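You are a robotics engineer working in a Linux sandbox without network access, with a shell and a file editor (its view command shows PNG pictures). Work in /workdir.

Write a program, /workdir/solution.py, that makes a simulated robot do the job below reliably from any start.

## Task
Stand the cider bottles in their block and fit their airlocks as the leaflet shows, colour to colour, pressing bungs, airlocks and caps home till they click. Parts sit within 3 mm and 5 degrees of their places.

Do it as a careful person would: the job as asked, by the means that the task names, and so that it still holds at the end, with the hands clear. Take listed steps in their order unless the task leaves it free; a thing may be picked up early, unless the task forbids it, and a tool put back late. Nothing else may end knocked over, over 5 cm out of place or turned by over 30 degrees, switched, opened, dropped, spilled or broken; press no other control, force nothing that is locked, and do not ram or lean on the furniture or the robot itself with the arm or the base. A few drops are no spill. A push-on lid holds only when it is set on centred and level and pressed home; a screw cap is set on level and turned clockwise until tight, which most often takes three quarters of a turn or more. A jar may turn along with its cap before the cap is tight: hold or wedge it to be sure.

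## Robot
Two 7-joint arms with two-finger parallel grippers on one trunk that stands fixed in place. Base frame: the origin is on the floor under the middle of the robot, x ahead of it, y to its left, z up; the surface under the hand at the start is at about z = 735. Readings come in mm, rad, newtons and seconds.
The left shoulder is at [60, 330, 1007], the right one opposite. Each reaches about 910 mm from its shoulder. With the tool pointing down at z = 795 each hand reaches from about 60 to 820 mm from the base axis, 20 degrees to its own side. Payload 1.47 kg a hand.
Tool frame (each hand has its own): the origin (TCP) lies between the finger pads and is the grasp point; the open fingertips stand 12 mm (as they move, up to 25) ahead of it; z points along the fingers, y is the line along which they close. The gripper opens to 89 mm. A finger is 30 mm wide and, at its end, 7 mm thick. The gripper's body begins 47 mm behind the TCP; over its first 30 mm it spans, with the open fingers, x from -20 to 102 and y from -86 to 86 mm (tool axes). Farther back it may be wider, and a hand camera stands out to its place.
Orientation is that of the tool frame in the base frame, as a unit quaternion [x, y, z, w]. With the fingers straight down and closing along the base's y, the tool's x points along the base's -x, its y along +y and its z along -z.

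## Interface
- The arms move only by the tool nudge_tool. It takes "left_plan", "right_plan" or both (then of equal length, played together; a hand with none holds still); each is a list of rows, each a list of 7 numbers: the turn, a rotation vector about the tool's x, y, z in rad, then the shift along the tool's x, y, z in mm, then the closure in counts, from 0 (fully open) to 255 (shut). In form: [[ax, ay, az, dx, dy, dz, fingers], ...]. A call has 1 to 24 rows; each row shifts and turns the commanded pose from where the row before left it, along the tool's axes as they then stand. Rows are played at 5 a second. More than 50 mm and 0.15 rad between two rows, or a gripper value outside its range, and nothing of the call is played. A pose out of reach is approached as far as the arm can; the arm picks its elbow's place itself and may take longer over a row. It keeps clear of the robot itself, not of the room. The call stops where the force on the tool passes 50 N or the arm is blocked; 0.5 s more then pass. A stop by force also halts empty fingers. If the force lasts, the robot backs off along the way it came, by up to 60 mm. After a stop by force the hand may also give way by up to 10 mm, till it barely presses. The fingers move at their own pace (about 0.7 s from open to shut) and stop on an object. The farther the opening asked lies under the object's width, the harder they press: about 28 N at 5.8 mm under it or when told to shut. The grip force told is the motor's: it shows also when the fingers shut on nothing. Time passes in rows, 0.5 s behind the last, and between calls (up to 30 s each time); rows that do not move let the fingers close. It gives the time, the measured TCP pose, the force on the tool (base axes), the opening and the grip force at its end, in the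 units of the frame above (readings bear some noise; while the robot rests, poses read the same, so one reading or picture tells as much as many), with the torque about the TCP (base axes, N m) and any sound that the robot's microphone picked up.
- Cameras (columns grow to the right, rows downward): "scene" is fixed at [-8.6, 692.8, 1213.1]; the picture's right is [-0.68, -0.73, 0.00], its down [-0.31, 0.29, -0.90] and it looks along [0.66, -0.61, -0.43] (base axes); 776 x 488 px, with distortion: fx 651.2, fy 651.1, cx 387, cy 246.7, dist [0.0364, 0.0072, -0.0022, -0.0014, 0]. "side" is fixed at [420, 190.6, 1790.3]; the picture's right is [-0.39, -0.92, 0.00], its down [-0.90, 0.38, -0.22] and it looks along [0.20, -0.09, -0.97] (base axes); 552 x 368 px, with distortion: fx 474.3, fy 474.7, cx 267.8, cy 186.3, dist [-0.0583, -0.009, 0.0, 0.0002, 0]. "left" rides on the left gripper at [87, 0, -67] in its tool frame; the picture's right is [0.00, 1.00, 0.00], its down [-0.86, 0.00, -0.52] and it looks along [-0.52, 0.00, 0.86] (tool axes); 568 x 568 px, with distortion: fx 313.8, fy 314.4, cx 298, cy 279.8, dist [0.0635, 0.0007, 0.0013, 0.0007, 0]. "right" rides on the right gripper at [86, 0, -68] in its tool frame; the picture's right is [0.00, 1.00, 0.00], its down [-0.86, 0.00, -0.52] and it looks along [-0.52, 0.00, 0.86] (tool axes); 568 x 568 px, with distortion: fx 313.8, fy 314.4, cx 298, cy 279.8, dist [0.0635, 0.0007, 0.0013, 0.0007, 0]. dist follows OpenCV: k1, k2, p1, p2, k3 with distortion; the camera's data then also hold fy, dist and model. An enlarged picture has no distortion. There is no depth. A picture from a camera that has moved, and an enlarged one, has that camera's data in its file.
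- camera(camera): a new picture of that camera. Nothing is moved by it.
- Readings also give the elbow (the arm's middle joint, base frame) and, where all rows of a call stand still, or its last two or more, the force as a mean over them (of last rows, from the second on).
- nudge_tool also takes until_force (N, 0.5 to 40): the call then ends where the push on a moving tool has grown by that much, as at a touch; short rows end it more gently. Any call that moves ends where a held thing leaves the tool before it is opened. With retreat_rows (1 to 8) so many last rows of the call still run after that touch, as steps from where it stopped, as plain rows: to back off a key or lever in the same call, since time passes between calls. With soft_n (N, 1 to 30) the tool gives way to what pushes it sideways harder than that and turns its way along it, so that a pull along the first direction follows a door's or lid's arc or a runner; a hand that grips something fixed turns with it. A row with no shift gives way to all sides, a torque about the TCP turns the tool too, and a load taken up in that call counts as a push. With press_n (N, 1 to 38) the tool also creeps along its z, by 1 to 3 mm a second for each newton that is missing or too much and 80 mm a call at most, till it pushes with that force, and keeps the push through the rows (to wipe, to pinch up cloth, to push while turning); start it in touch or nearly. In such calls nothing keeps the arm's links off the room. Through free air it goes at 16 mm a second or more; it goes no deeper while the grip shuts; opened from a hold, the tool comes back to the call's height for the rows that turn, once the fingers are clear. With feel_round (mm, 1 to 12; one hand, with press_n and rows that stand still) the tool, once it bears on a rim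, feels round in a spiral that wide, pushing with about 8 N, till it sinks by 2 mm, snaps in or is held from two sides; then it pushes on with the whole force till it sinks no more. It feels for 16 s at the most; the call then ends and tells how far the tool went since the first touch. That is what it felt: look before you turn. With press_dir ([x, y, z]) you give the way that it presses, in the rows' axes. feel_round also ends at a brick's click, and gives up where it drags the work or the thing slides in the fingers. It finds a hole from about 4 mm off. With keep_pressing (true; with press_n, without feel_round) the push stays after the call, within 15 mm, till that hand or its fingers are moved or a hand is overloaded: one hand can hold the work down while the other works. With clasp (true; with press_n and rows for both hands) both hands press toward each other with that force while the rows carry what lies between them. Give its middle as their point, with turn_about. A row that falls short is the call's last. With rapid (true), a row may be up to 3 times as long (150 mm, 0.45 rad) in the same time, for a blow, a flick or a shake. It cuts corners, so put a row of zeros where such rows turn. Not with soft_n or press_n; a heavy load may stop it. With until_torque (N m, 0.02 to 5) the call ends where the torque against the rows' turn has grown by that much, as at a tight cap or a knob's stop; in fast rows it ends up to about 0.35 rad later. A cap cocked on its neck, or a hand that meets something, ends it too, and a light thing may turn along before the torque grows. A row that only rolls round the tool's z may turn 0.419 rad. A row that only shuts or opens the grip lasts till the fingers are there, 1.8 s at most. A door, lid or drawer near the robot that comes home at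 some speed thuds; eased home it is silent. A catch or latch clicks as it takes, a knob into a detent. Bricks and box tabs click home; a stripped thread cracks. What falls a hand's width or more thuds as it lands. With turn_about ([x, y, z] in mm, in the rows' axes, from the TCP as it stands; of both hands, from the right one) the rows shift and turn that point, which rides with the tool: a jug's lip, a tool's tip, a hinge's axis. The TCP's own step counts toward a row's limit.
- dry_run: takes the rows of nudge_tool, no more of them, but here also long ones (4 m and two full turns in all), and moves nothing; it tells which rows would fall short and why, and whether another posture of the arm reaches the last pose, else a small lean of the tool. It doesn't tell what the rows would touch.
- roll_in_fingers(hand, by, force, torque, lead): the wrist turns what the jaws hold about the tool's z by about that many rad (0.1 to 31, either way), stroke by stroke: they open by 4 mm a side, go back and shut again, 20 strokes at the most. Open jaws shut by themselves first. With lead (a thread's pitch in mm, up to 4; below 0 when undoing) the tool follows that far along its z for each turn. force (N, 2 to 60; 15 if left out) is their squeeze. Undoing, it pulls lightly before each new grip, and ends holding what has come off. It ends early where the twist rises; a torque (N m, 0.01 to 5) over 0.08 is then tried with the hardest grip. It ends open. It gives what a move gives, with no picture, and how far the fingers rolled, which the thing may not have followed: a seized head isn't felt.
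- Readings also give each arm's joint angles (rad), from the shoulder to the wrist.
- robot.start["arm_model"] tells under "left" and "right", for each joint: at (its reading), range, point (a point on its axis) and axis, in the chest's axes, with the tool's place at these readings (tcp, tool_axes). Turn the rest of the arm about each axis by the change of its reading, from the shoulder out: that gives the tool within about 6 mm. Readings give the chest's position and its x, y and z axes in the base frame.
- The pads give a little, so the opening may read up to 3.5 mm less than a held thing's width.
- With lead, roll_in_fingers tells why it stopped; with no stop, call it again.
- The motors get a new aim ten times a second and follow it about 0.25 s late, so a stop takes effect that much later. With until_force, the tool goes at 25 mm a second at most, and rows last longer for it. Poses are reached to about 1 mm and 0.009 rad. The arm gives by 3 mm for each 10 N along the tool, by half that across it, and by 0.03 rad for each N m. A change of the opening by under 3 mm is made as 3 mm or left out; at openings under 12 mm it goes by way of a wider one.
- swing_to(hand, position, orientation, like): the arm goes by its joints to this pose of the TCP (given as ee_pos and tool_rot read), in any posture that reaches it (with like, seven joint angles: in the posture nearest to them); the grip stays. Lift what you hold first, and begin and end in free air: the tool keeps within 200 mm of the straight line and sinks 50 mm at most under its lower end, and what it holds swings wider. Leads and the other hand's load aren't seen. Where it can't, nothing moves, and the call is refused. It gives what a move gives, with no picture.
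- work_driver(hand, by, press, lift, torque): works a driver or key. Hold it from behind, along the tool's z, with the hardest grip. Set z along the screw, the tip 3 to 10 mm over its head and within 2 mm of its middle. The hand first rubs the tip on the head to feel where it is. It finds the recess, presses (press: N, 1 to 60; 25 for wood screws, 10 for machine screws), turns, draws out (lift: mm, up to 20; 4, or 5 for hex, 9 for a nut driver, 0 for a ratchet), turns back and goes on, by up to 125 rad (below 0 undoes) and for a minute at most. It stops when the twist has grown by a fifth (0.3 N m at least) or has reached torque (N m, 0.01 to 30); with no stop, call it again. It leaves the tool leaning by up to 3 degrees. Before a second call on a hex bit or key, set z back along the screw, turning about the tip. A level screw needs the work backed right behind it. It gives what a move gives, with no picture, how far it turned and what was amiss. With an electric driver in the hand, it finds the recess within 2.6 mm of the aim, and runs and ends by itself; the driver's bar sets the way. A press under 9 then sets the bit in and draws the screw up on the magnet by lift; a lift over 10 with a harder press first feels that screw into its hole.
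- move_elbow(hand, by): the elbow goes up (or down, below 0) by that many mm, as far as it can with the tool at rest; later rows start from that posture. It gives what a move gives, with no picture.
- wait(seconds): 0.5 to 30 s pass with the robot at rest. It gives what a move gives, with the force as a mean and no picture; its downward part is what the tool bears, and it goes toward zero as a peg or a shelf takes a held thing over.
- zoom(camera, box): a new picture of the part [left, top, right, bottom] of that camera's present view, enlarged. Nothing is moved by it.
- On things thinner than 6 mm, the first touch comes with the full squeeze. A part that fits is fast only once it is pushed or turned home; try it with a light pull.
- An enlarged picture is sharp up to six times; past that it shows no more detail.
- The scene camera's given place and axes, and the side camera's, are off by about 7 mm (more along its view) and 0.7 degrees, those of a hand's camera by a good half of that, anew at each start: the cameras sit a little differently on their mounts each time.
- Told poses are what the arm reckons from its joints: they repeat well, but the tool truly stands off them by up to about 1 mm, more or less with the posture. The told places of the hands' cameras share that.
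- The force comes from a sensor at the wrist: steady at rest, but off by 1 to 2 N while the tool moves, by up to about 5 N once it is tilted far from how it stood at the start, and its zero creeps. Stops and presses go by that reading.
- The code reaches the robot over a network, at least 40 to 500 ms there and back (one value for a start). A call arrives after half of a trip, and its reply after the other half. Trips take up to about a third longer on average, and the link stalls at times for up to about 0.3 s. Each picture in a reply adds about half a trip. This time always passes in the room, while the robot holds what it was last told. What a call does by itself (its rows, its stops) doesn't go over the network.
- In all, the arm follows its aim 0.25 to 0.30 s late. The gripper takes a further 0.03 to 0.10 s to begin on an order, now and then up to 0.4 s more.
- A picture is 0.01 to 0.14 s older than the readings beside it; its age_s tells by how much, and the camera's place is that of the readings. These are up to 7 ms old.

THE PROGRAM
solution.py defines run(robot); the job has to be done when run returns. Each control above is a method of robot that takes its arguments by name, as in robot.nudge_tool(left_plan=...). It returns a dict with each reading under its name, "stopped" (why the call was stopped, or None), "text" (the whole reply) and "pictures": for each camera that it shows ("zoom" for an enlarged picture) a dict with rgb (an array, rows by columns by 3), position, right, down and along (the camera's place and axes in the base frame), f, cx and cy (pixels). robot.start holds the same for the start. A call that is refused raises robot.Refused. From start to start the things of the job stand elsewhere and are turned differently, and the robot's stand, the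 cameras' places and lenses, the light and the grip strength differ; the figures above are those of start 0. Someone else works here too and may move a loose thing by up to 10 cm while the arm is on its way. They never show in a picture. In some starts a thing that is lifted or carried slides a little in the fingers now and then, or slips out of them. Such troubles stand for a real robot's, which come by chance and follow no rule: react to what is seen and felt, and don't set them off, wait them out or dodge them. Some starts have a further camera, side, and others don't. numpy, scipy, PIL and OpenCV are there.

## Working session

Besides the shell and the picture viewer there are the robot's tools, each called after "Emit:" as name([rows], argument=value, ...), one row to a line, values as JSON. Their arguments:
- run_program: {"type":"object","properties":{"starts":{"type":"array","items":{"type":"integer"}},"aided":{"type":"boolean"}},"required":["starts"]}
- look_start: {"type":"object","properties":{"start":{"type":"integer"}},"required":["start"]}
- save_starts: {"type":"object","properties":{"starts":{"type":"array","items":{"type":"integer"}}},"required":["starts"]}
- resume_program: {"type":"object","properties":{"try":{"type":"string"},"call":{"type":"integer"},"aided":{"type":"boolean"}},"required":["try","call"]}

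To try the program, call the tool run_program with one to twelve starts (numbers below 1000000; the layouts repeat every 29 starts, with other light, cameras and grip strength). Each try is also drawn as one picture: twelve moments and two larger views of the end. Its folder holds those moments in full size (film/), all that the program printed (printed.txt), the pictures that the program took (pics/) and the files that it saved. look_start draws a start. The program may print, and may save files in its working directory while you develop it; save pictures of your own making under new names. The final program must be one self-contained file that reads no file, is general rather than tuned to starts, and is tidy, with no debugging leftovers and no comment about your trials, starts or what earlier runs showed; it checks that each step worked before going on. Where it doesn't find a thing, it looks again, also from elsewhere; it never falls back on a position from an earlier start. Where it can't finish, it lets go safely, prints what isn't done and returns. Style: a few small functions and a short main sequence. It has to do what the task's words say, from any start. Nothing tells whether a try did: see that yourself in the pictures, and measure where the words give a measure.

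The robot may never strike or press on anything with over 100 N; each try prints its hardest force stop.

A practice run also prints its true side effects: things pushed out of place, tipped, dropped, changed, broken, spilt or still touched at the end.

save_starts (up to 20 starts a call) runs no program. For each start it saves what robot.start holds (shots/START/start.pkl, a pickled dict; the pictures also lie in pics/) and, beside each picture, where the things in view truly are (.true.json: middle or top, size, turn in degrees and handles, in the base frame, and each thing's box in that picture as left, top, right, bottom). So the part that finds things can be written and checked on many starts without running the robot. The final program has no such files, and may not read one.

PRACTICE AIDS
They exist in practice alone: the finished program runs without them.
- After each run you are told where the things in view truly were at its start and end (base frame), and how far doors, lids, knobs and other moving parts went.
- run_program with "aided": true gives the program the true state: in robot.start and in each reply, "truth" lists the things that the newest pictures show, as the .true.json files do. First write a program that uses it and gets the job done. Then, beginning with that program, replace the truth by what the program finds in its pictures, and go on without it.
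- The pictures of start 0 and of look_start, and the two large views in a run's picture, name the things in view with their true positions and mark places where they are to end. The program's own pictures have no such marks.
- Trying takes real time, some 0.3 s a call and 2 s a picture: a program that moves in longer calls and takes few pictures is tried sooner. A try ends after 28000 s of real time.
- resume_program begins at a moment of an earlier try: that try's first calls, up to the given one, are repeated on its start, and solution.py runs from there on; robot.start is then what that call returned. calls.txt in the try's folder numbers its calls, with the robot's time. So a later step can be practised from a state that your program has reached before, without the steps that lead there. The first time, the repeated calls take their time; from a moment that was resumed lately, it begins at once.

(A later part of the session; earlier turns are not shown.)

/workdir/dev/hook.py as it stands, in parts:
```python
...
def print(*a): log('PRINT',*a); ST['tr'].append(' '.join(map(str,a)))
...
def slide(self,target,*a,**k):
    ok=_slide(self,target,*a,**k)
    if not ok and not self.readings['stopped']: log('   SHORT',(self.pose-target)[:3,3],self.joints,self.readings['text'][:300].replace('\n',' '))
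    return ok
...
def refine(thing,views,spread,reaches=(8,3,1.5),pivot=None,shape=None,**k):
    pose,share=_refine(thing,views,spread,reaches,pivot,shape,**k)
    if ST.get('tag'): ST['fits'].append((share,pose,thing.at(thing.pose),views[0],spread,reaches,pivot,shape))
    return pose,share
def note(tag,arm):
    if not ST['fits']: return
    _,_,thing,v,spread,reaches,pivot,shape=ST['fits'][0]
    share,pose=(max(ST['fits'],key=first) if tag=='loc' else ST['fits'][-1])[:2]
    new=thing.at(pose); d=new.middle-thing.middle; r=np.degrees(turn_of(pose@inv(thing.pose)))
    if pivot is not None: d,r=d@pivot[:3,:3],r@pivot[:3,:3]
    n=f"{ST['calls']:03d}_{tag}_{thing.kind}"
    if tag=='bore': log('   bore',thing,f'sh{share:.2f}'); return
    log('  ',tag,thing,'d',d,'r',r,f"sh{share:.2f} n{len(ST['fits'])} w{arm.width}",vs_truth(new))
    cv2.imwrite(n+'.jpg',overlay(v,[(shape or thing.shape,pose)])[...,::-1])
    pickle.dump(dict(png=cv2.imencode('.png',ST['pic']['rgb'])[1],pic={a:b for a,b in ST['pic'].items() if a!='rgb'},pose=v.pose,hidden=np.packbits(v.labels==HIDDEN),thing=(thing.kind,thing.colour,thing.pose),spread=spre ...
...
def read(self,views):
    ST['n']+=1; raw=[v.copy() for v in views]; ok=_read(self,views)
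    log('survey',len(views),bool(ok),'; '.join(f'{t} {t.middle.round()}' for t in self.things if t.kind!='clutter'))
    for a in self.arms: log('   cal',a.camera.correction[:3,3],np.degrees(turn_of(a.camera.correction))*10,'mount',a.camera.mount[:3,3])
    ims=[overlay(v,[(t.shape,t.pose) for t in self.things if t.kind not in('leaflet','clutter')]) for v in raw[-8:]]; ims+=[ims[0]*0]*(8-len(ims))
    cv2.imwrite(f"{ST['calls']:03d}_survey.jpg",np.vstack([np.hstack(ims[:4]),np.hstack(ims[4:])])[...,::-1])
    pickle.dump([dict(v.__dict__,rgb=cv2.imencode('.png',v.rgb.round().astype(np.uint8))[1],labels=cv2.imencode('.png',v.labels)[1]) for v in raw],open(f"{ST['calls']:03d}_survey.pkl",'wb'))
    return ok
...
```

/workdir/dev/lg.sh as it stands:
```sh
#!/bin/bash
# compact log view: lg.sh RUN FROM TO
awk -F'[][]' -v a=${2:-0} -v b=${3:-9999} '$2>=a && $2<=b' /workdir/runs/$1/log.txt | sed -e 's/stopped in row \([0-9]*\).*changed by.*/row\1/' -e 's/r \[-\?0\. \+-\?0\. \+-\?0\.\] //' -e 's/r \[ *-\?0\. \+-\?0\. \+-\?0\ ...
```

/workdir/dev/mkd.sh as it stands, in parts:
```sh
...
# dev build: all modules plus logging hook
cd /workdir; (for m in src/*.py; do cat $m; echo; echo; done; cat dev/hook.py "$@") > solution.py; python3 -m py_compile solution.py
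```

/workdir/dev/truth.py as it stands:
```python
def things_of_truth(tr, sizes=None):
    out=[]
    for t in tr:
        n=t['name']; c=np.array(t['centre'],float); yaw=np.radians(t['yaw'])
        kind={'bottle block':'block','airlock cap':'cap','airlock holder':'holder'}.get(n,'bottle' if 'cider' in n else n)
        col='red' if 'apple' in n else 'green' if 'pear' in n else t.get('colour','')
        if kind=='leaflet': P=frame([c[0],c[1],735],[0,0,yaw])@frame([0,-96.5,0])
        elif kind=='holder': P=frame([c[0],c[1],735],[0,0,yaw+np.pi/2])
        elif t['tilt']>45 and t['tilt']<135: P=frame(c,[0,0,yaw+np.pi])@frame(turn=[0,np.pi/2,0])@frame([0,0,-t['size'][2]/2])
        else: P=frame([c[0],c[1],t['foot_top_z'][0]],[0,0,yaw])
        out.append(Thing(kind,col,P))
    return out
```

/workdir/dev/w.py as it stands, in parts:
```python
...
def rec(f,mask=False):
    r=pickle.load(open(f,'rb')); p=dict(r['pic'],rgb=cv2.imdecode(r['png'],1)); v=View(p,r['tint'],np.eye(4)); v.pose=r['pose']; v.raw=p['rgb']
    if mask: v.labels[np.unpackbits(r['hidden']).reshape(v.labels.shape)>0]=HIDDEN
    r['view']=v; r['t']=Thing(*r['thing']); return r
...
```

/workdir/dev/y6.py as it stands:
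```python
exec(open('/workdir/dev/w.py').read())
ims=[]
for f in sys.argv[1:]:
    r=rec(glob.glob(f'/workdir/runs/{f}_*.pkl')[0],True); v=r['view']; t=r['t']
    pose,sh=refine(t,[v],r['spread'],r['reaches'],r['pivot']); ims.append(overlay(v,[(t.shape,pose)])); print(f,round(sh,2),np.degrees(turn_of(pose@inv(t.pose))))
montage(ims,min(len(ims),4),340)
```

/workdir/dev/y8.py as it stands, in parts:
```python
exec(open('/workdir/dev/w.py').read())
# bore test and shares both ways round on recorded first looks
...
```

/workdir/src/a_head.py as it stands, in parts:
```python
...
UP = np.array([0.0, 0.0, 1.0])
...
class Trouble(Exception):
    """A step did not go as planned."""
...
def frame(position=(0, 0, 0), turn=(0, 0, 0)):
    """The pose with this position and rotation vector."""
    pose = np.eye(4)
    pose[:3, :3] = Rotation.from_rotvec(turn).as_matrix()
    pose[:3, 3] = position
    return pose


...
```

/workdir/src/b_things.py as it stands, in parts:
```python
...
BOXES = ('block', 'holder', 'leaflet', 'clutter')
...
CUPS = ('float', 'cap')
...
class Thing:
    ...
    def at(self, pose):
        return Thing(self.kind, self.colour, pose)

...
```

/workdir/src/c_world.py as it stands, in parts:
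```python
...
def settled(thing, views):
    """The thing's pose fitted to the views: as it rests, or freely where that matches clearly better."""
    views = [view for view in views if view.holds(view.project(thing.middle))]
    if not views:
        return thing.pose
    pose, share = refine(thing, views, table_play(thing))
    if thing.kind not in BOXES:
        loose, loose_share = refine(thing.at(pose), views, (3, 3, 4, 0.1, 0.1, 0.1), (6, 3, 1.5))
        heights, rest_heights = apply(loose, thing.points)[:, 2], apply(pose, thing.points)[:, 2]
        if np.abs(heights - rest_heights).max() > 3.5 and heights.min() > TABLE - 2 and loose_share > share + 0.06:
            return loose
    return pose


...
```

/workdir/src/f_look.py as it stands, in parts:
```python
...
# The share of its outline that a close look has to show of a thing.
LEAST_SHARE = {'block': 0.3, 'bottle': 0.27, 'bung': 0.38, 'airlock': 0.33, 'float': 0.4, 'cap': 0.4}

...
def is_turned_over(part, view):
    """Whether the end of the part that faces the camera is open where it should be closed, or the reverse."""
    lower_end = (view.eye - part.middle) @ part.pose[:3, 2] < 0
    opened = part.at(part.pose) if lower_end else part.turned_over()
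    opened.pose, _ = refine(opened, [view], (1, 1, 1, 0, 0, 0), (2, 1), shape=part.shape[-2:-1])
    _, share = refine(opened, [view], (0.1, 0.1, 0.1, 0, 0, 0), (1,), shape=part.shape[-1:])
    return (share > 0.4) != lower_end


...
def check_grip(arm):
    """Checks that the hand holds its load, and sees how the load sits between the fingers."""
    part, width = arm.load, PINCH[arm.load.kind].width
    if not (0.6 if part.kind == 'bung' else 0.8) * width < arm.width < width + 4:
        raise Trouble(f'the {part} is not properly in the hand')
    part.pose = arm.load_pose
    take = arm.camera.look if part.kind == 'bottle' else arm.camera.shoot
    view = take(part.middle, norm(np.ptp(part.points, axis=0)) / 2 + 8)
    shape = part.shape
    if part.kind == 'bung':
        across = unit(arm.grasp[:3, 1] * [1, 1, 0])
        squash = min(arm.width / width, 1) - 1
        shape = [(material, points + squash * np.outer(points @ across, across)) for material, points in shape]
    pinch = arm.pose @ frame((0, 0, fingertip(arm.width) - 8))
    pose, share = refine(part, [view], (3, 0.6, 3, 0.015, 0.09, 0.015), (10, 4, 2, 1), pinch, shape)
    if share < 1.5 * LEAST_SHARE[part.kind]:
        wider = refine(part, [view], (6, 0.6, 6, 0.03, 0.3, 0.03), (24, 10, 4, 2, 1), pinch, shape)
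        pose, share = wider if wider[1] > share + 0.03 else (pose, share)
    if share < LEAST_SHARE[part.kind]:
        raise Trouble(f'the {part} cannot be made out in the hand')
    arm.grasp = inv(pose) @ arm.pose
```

```bash
cd /workdir; W=135 dev/lg.sh 017_start14 | grep -v -E " cal |let_go" | awk '/pick/{p=($0~/bottle|airlock|green bung/)?0:1} p' | head -120; tail -1 runs/017_start14/log.txt
```

```text
[77] == pick red bung [ 484.7 -119.6 748.7] left cost 2.6 phi -75 
[80] loc red bung d [-1.4 -0.5 -0.2] r [ 0.2 -0.4 -0.6] sh0.81 n1 w37.2 err[-0.8 -0.1 -0.5] tilt90/90
[83] loc red bung d [0.1 0. 0. ] r [-0.2 0.2 -0. ] sh0.74 n1 w37.2 err[-0.7 -0. -0.5] tilt90/90
[86] grip red bung d [-0.3 1.5 1.6] r [-0. 0.2 -0.3] sh0.75 n1 w21.5 err[-1.2 0.5 -1.1] tilt90/90
[91] loc red bottle d [0.3 0. 1.2] r [ 0. -0.1 0. ] sh0.68 n1 w21.5 err[-0.8 -0.1 0.8] tilt0/0
[96] grip red bung d [ 2.2 -1.3 -3.4] r [ 0.1 -0.2 0.2] sh0.67 n1 w25.5 err[-1.2 -0.1 2.4] tilt1/0
[98] l uf4 F [-0.3 0.7 1.2] w 28.5 z 920.6 row11
[99] l P20 F [-2.7 1.9 19.5] w 28.5 z 919.6 
[100] grip red bung d [-1.2 -0.1 1. ] r [-0. -1.5 0. ] sh0.83 n1 w28.5 err[-0. 0.6 0.8] tilt1/0
[101] l P28 F [-0.5 0.6 24.5] w 28.5 z 912.3 snap 
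[101] inserted red bung rel seat [ 1.8 -0.5 -6. ] w 28.5 t 293
[103] SHORT [ -2.7 0.8 -16.3] [ 0.7 0.5 -0.2 2.5 0.3 -1.2 0.1] time_s: 451.6 left_ee_pos: [565.2, 116.4, 908.3] left_tool_rot: [0.783, 
[104] loc red bung d [ 0.6 -0.1 -0.1] sh0.77 n1 w38.5 err[-0.3 -0.2 0.7] tilt0/0
[181] == pick float [719.6 83.4 752.7] left cost 2.2 phi -0 
[189] loc float d [0.9 0.1 0. ] sh0.88 n1 w32.5 err[0.5 0.5 0.7] tilt0/0
[189] bore float sh0.04
[192] loc float d [0.3 0.4 0.1] sh0.87 n1 w32.5 err[0.8 1. 0.8] tilt0/0
[195] grip float d [-0.5 0.2 0.4] r [-0. -0.1 -0.1] sh0.90 n1 w22.5 err[0.4 0.8 0.4] tilt0/0
[201] loc red airlock d [ 0.1 1.8 -0.2] r [-0.2 -0.1 0. ] sh0.65 n1 w22.5 err[0.2 1.2 0.6] tilt0/0
[204] grip float d [1. 0.3 0.8] r [ 0.1 -0.1 -0.1] sh0.83 n1 w22.5 err[-0.2 2.5 0.2] tilt0/0
[206] inserted float rel seat [-0. 0.2 19.6] w 22.5 t 545
[209] loc float d [ 0.4 -0.6 0.1] sh0.67 n1 w32.5 err[-0.5 1.7 0.6] tilt0/0
[209] == pick float [ 377.1 -220.1 752.7] left cost 1.1 phi -15 
[216] loc float d [-0.5 0.3 0.7] sh0.83 n1 w32.5 err[-1.4 0.2 1.4] tilt0/180
[216] bore float sh0.66
[216] == pick float [ 376.6 -219.8 753.4] left cost 5.9 phi 120 relay
[222] loc float d [0.3 0.3 0.1] sh0.79 n1 w32.5 err[-1.2 0.5 1.5] tilt180/180
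[222] bore float sh0.72
[225] loc float d [ 0.2 -0.3 0.3] sh0.79 n1 w32.5 err[-1. 0.2 1.8] tilt180/180
[228] grip float d [ 0.1 0.6 -0.1] r [ 0. -0.8 0.3] sh0.84 n1 w22.0 err[-0.5 -0. 1.1] tilt179/180
[234] grip float d [1.4 1.3 0.6] r [-0.1 0. 0.2] sh0.80 n1 w22.0 err[-2.7 1.2 0.2] tilt90/91
[236] l uf4 F [-0.2 -0.1 0.6] w 22.0 z 766.0 row6
[238] == pick float [ 460.3 -120.4 746.2] left cost 2.9 phi -75 
[245] loc float d [ 2.5 -4.2 -0. ] r [ 0. -0. 0.1] sh0.89 n1 w32.0 err[-0.2 0.5 0.2] tilt90/90
[245] bore float sh0.16
[248] loc float d [ 0.4 0. -0.3] r [ 0. -0. -0.1] sh0.79 n1 w32.0 err[ 0.2 0.5 -0.1] tilt90/90
[251] grip float d [-0.5 0.4 0.3] r [-0.1 0. -0.4] sh0.84 n1 w22.8 err[ 0. -0.3 -0.1] tilt90/89
[256] loc green airlock d [-0. 0.7 0.6] r [0.2 0.3 0. ] sh0.63 n1 w22.8 err[-0.3 -0.1 1. ] tilt0/0
[261] grip float d [ 1.7 0.1 -2.1] r [ 0. 0.8 -0. ] sh0.93 n1 w22.8 err[-1.5 1. 2.1] tilt1/0
[263] inserted float rel seat [-0.2 0.5 19.2] w 22.8 t 669
[266] loc float d [-0.1 1.4 0.7] sh0.57 n9 w32.8 err[-1.2 1.2 1.6] tilt0/0
[266] == pick red cap [426.2 -11.5 743.3] left cost 0.5 phi 15 
[272] loc red cap d [-1.1 -0. -0.7] r [ 0. 0. -5.1] sh0.53 n9 w52.0 err[ 1.1 -0.5 1.6] tilt9/180
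[272] bore red cap sh0.43
[272] == pick red cap [425.1 -11.5 742.6] left cost 7.1 phi 120 relay
[278] loc red cap d [-1.5 1.1 -0.5] r [ 0. 0. -1.2] sh0.47 n9 w46.8 err[-0.4 0.6 1.1] tilt171/180
[278] bore red cap sh0.60
[281] loc red cap d [ 1.3 0. -0.4] r [-0. 0. -0.5] sh0.60 n9 w46.8 err[0.9 0.6 0.8] tilt171/180
[284] grip red cap d [-0.4 -0. 0.3] r [ 0.1 -0.9 0.3] sh0.66 n1 w43.5 err[ 1. 0.7 -0.9] tilt172/180
[291] grip red cap d [-10.1 1. 8. ] r [-0.8 20.4 -1.1] sh0.51 n2 w43.5 err[-0.5 13.4 -3.2] tilt110/86
[293] l uf4 F [-0.1 0. 0.5] w 43.5 z 767.4 row3
[295] == pick red cap [460.3 -0.3 756.1] left cost 2.2 phi -75 
[302] loc red cap d [-8.3 -8.6 0. ] r [ 0. 0. -0.6] sh0.06 n9 w52.5 err[ -9. -31.9 15.1] tilt90/180
[303] loc red cap d [12.2 -6.1 0.2] r [0. 0. 2.7] sh0.05 n9 w52.5 err[ 11.4 -29.4 15.3] tilt90/180
[303] PRINT Trouble: the red cap is not where it was expected.
[326] survey 8 True block [634. 41. 758.]; red bottle [640. 96. 823.]; green bottle [642. -18. 823.]; red bung [641. 95. 897.]; green b
[326] == pick red cap [462.8 24.7 741.7] left cost 0.5 phi -0 
[332] loc red cap d [-2.6 -1.8 1.1] sh0.56 n9 w52.5 err[-0.8 -0. 1.8] tilt0/180
[332] bore red cap sh0.70
[332] == pick red cap [460.2 23. 742.8] left cost 5.9 phi 120 relay
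[339] loc red cap d [0.3 0.6 0.4] sh0.57 n9 w52.5 err[-0.5 0.6 2.2] tilt180/180
[339] bore red cap sh0.44
[342] loc red cap d [0.3 0.2 0.3] sh0.78 n1 w52.5 err[-0.2 0.8 2.4] tilt180/180
[345] grip red cap d [0.3 0. 0.5] sh0.75 n1 w42.0 err[-0.2 1.3 1.7] tilt180/180
[352] grip red cap d [-0.7 1.3 -0.4] r [-0. -0.1 -0.3] sh0.64 n1 w42.0 err[-1.4 -1.4 0.1] tilt90/90
[354] l uf4 F [-0.3 -0.1 0.5] w 42.0 z 767.1 row6
[356] == pick red cap [459.6 0. 756.1] left cost 2.9 phi 90 
[361] loc red cap d [-4.2 1.1 0.3] r [-0. 0. -0.2] sh0.68 n1 w52.5 err[-1.6 0.1 0.4] tilt90/90
[361] bore red cap sh0.63
[364] loc red cap d [-0.1 -0.7 0.2] r [-0. 0. 0.1] sh0.69 n1 w52.5 err[-1.6 -0.5 0.6] tilt90/90
[367] grip red cap d [ 0. 1. -0.4] r [-0.1 0.1 0.2] sh0.73 n1 w42.8 err[-1. -1.1 0.6] tilt90/90
[372] loc red airlock d [ 0.1 0.4 -0.9] r [ 0. 0.1 -0. ] sh0.59 n1 w42.8 err[0.8 1.3 0.1] tilt0/0
[375] grip red cap d [ 1.1 -1. -1. ] r [ 0.4 0.5 -0.7] sh0.43 n2 w42.8 err[ 0.3 1.3 -1.7] tilt1/0
[377] l uf4 F [0. 0.8 1.4] w 42.8 z 965.7 row9
[378] l P20 F [-1.5 2.9 19.2] w 42.8 z 963.0 snap 
[378] inserted red cap rel seat [-0.1 -1.1 -2.2] w 42.8 t 960
[380] SHORT [ -1.2 1.4 -12.3] [-0.3 1.1 0.2 1.1 1.2 1.8 1. ] time_s: 926.9 left_ee_pos: [660.0, 172.3, 948.4] left_tool_rot: [-0.551, -
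[381] loc red cap d [-0.2 -0.5 -0.8] sh0.44 n9 w52.8 err[ 0.6 0.9 -0.8] tilt0/0
[381] == pick green cap [377.9 80.6 756.1] right cost 2.0 phi -75 
[387] loc green cap d [-0.1 -0.4 1.1] r [-0. 0. 1.] sh0.94 n1 w52.0 err[-0.2 0.2 0.2] tilt90/90
[387] bore green cap sh0.11
[390] loc green cap d [-0. -0.3 -0.2] r [-0. -0. 0.1] sh0.77 n1 w52.0 err[-0.3 -0. 0.1] tilt90/90
[393] grip green cap d [ 0.1 -0. -0.1] r [ 0. -0.2 0. ] sh0.82 n1 w42.8 err[-0.2 0.8 0.6] tilt90/90
[395] loc green airlock d [-1.1 0.2 -0.1] r [-0.2 -0.3 -0. ] sh0.64 n1 w42.8 err[ 0.1 -0.2 1.4] tilt0/0
[400] grip green cap d [-1.1 -0. 3. ] r [ 0. -1.8 0.1] sh0.62 n1 w42.8 err[ 1.7 0.9 -1.6] tilt2/0
[402] r uf4 F [ 0.5 -1.5 1.6] w 42.8 z 977.3 row8
[404] grip green cap d [-0.3 -0.1 0.1] r [0. 0.6 0.2] sh0.62 n1 w42.8 err[ 1.6 0.8 -2. ] tilt1/2
[408] loc green airlock d [ 0.1 -0. 0.1] r [-0.1 -0.1 -0. ] sh0.65 n1 w42.8 err[ 0.2 -0.2 1.5] tilt0/0
[413] grip green cap d [-0.1 -0. 0.4] r [ 0. -0.8 0.1] sh0.61 n1 w42.8 err[ 1.3 1.3 -2. ] tilt1/2
[415] r uf4 F [ 1.1 -1.5 1. ] w 42.8 z 976.7 row8
[416] r {'press_n': 10, 'feel_round': 4} F [ 0.9 -1.4 1.8] w 42.8 z 969.8 stopped in row 8 (right hand): it sank and bears again, or is
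[417] r P20 F [-1.6 -2.5 19.3] w 42.8 z 967.0 snap 
[417] inserted green cap rel seat [ 2.9 1.8 -3.5] w 42.8 t 1084
[419] SHORT [ -1. -1.2 -12.7] [ 0.4 0.4 0.1 2.5 -0.1 -1.2 -0. ] time_s: 991.7 left_ee_pos: [300.5, 429.8, 1169.9] left_tool_rot: [1.0, 
[420] loc green cap d [-0.8 0.1 -0.5] sh0.89 n1 w52.0 err[-0.6 -0.1 0.9] tilt0/0
[424] cpu 100 wall 1103
[424] cpu 100 wall 1103
```

```bash
cd /workdir; python3 dev/y6.py 017_start14/{272,291,339,352,375,381,400,413}
```

```text
017_start14/272 0.53 [ 0.    0.   -5.14]
017_start14/291 0.36 [-0.73 -0.01 -0.14]
017_start14/339 0.57 [-0. -0.  0.]
017_start14/352 0.64 [ 0.09 -0.11  0.26]
017_start14/375 0.43 [ 0.69  0.19 -0.11]
017_start14/381 0.44 [0. 0. 0.]
017_start14/400 0.62 [-0.79  1.62 -0.02]
017_start14/413 0.61 [-0.32  0.68 -0.  ]
```

View /workdir/m.png

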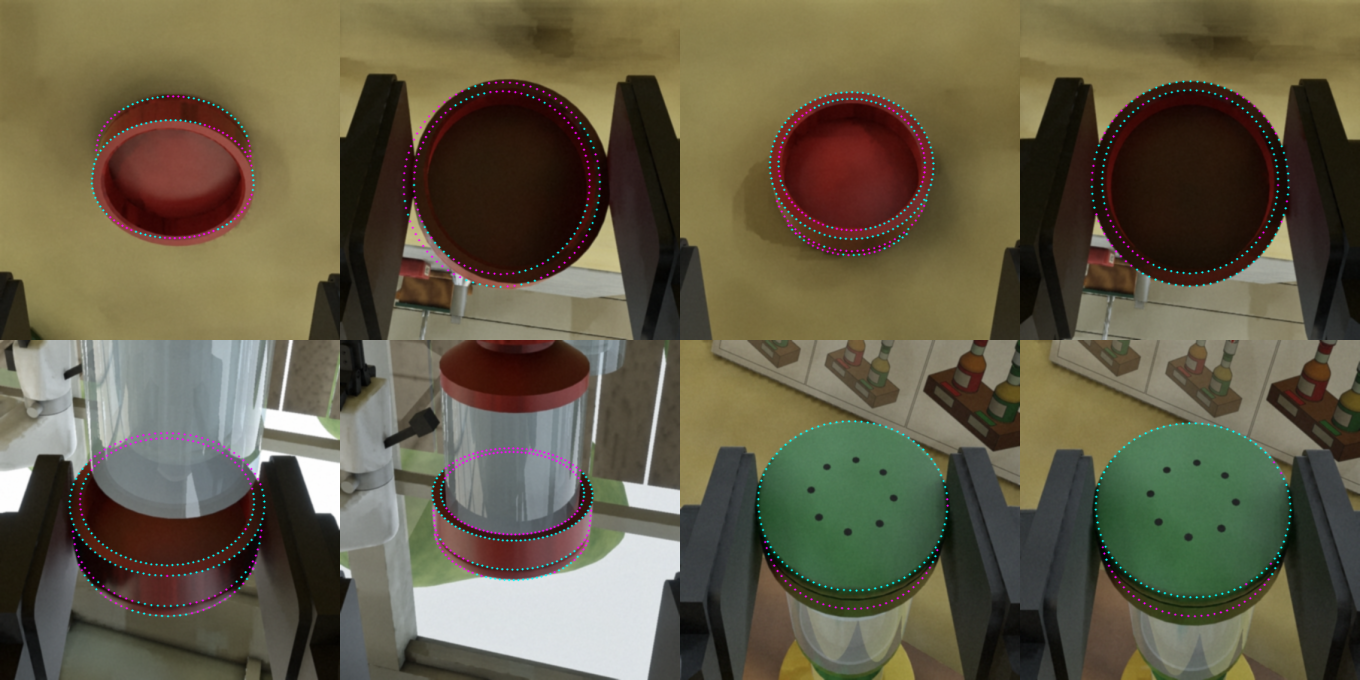

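```bash
cd /workdir; cat > dev/y9.py <<'E'
exec(open('/workdir/dev/w.py').read())
R=[]
for kind in sys.argv[1:]:
  for f in sorted(glob.glob(f'/workdir/runs/01[567]*/*_grip_{kind}.pkl')):
    r=rec(f,True); t=r['t']; tr=min([x for x in r['truth'] if x['name'].endswith(kind)],key=lambda x:norm(t.middle-x['centre']))
    if norm(t.middle-tr['centre'])<6 and abs(np.degrees(np.arccos(min(1,t.pose[2,2])))-tr['tilt'])<10: R.append((f,r,tr))
SP=(3, 0.6, 3, 0.015, 0.09, 0.015)
def A(u,r,sh): return refine(u,[r['view']],SP,(10,4,2,1),r['pivot'],sh)
def B(u,r,sh): return max([refine(u,[r['view']],SP,x,r['pivot'],sh) for x in ((3,2,1),(10,4,2,1))],key=lambda f:f[1])
def C(u,r,sh):
    p,s=B(u,r,sh)
    return max([(p,s+.02)]+[refine(u.at(p@frame(d*UP)),[r['view']],SP,(3,2,1),r['pivot'],sh) for d in (-3,3)],key=lambda f:f[1])
for F in (A,B,C):
    S=[];E=[];P=[]; rng=np.random.default_rng(0); bad=[]
    for f,r,tr in R:
        t=r['t']; ps=[]
        for k in range(3):
            u=t.at(r['pivot']@frame(rng.normal(size=3)*[2,.3,2],(0,rng.normal()*.05,0))@inv(r['pivot'])@t.pose) if k else t
            pose,sh=F(u,r,r['shape'] if t.kind=='bung' else None); S.append(sh); ps.append(t.at(pose).middle)
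            E.append(abs(np.degrees(np.arccos(min(1,pose[2,2])))-tr['tilt']))
        P.append(norm(np.ptp(ps,axis=0)))
        if P[-1]>1.5 or max(E[-3:])>3: bad.append(f"{f[15:27].replace('_start','/')}{f.split('/')[-1][:3]} {P[-1]:.1f} {max(E[-3:]):.0f}")
    print(F.__name__,len(R),'share',np.percentile(S,[0,5,25,50]),'tilt err',np.percentile(E,[50,75,90,97,100]),'spread',np.percentile(P,[50,75,90,100]),bad,flush=True)
E
export OMP_NUM_THREADS=1; python3 dev/y9.py cap > /tmp/a.txt & python3 dev/y9.py float;  python3 dev/y9.py bung airlock; wait; cat /tmp/a.txt
```

```text
A 32 share [0.38 0.75 0.8  0.84] tilt err [0.41 0.9  1.58 4.94 6.74] spread [ 0.24  0.8   1.23 12.62] ['16/14/0099 0.3 5', '16/5/09098 3.6 6', '16/5/12124 2.6 7', '17/14/2234 12.6 1']
B 32 share [0.4  0.75 0.8  0.84] tilt err [0.43 0.9  1.53 4.94 6.88] spread [0.32 0.93 1.26 7.68] ['16/14/0099 0.3 5', '16/5/09098 3.6 6', '16/5/12124 1.9 3', '17/14/2234 7.7 7']
C 32 share [0.46 0.78 0.82 0.86] tilt err [ 0.42  0.74  1.38  4.06 10.68] spread [0.3  0.87 1.26 7.69] ['16/14/0099 0.3 5', '16/5/09098 2.4 7', '16/5/12124 2.4 1', '17/14/2234 7.7 11']
A 46 share [0.53 0.55 0.59 0.65] tilt err [0.28 0.51 0.66 0.78 0.9 ] spread [0.07 0.16 0.29 0.58] []
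B 46 share [0.53 0.55 0.59 0.65] tilt err [0.28 0.51 0.66 0.78 0.9 ] spread [0.07 0.17 0.3  0.58] []
C 46 share [0.55 0.57 0.61 0.67] tilt err [0.28 0.51 0.66 0.78 0.9 ] spread [0.07 0.22 0.3  0.81] []
A 46 share [0.36 0.52 0.69 0.78] tilt err [0.58 1.24 2.56 7.49 8.88] spread [0.22 0.53 1.01 8.15] ['15/0/04049 3.6 2', '15/3/28289 1.8 0', '16/5/04044 0.1 3', '16/5/05050 0.5 4', '16/5/07075 8.2 9', '17/14/2284 1.0 8', '17/14/2291 2.7 5', '17/14/4400 1.0 4']
B 46 share [0.43 0.57 0.7  0.78] tilt err [0.56 1.04 2.16 3.96 8.2 ] spread [ 0.21  0.5   0.99 10.2 ] ['15/0/04049 3.6 2', '15/3/28289 1.8 0', '16/5/04044 0.7 3', '16/5/05050 0.5 4', '16/5/07075 10.2 1', '17/14/2284 1.0 8', '17/14/2291 1.4 4']
C 46 share [0.45 0.64 0.72 0.8 ] tilt err [0.56 0.95 1.99 4.32 8.2 ] spread [0.2  0.34 0.72 4.38] ['16/5/04044 0.7 3', '16/5/05050 0.5 4', '17/14/2284 1.0 8', '17/14/2291 2.1 5', '17/14/4404 4.4 2']
```

```bash
cd /workdir; python3 - <<'E'
s=open('src/f_look.py').read()
a=s.index("    pose, share = refine(part, [view], (3, 0.6"); b=s.index("    if share < LEAST_SHARE[part.kind]:\n        raise Trouble(f'the {part} cannot be made out")
s=s[:a]+'''    play, share = np.array([3, 0.6, 3, 0.015, 0.09, 0.015]), -1
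    for shift, scale, reach in ((0, 1, 10), (0, 1, 3), (-3, 1, 3), (3, 1, 3), (0, 2.5, 24)):
        fit = refine(part.at(part.pose @ frame(shift * UP)), [view], scale * play, (reach, reach / 2.5 + 1, 2, 1),
                     pinch, shape)
        if fit[1] > share + 0.03 * scale:
            pose, share = fit
'''+s[b:]
s=s.replace("return (share > 0.4) != lower_end","return (share > 0.33) != lower_end").replace("'cap': 0.4}","'cap': 0.35}")
open('src/f_look.py','w').write(s)
s=open('src/c_world.py').read()
s=s.replace("    if thing.kind not in BOXES:\n        loose","    if thing.kind not in BOXES + CUPS:\n        loose")
open('src/c_world.py','w').write(s)
s=open('dev/hook.py').read()
s=s.replace("self.readings['text'][:300]","self.readings['text'][-260:]")
s=s.replace("(max(ST['fits'],key=first) if tag=='loc' else ST['fits'][-1])[:2]","(max(ST['fits'],key=first) if tag=='loc' else min(ST['fits'],key=lambda f:norm(f[1]-arm.load_pose)) if tag=='grip' else ST['fits'][-1])[:2]")
open('dev/hook.py','w').write(s)
E
cat > dev/y10.py <<'E'
exec(open('/workdir/dev/w.py').read())
# check_grip on records
import types
for kind in sys.argv[1:]:
  S=[];bad=[]
  for f in sorted(glob.glob(f'/workdir/runs/01[5-9]*/*_grip_{kind}.pkl')):
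    r=rec(f,True); t=r['t']; tr=min([x for x in r['truth'] if kind in x['name'] and (kind!='airlock' or x['name']==kind)],key=lambda x:norm(t.middle-x['centre']))
    cam=types.SimpleNamespace(look=lambda *a:r['view'],shoot=lambda *a:r['view'])
    arm=types.SimpleNamespace(load=t,width=r['width'],pose=r['tool'],load_pose=t.pose,grasp=inv(t.pose)@r['tool'],camera=cam)
    try: check_grip(arm)
    except Trouble as e: bad.append((f[14:],str(e))); continue
    p=arm.pose@inv(arm.grasp); e=abs(np.degrees(np.arccos(min(1,p[2,2])))-tr['tilt']); d=t.at(p).middle-tr['centre']; S.append((e,norm(d)))
    if e>2.6 or norm(d)>3.7: bad.append((f[14:32],round(e),d.round(1).tolist()))
  print(kind,len(S),np.percentile(S,[50,90],axis=0).T.ravel(),bad)
E
export OMP_NUM_THREADS=1; python3 dev/y10.py cap float > /tmp/a.txt & python3 dev/y10.py bung airlock bottle; wait; cat /tmp/a.txt
```

```text
bung 26 [0.32 0.66 1.56 2.63] []
airlock 20 [0.24 0.6  1.6  2.48] []
bottle 20 [0.27 0.66 1.56 2.24] []
cap 46 [0.56 1.92 1.58 2.82] [('015_start14/287_gr', 0, [-3.3, 1.8, -0.2]), ('017_start14/284_gr', 8, [1.0, 0.7, -0.8]), ('017_start14/291_gr', 4, [-1.2, 1.7, -1.6])]
float 38 [ 0.49 13.5   1.7   2.98] [('015_start0/265_gri', 13, [-1.9, -2.3, 0.4]), ('015_start0/273_gri', 13, [-2.3, -2.1, 0.0]), ('015_start0/277_gri', 14, [-2.0, -1.9, -0.1]), ('015_start0/285_gri', 14, [-2.7, -1.9, 0.1]), ('015_start0/289_gri', 14, [-2.2, -1.9, 0.1]), ('015_start0/295_gri', 14, [-1.3, 3.6, -0.6]), ('016_start14/093_gr', 3, [0.4, 0.1, -1.7]), ('016_start14/099_gr', 4, [-0.9, -0.4, -0.9])]
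```

```bash
cd /workdir && cat dev/mkd.sh && dev/mkd.sh && wc -l src/*.py solution.py && ls
```

```text
#!/bin/bash
# dev build: all modules plus logging hook
cd /workdir; (for m in src/*.py; do cat $m; echo; echo; done; cat dev/hook.py "$@") > solution.py; python3 -m py_compile solution.py
    88 src/a_head.py
   118 src/b_things.py
   210 src/c_vision.py
   164 src/c_world.py
   172 src/d_arm.py
   279 src/e_plan.py
   157 src/f_look.py
    92 src/g_bench.py
   272 src/h_job.py
  1659 solution.py
  3211 total
__pycache__
dev
m.png
m2.png
m_side0.png
m_side1.png
mont.py
pics
runs
shots
solution.py
src
start0
tab.py
tab.txt
```

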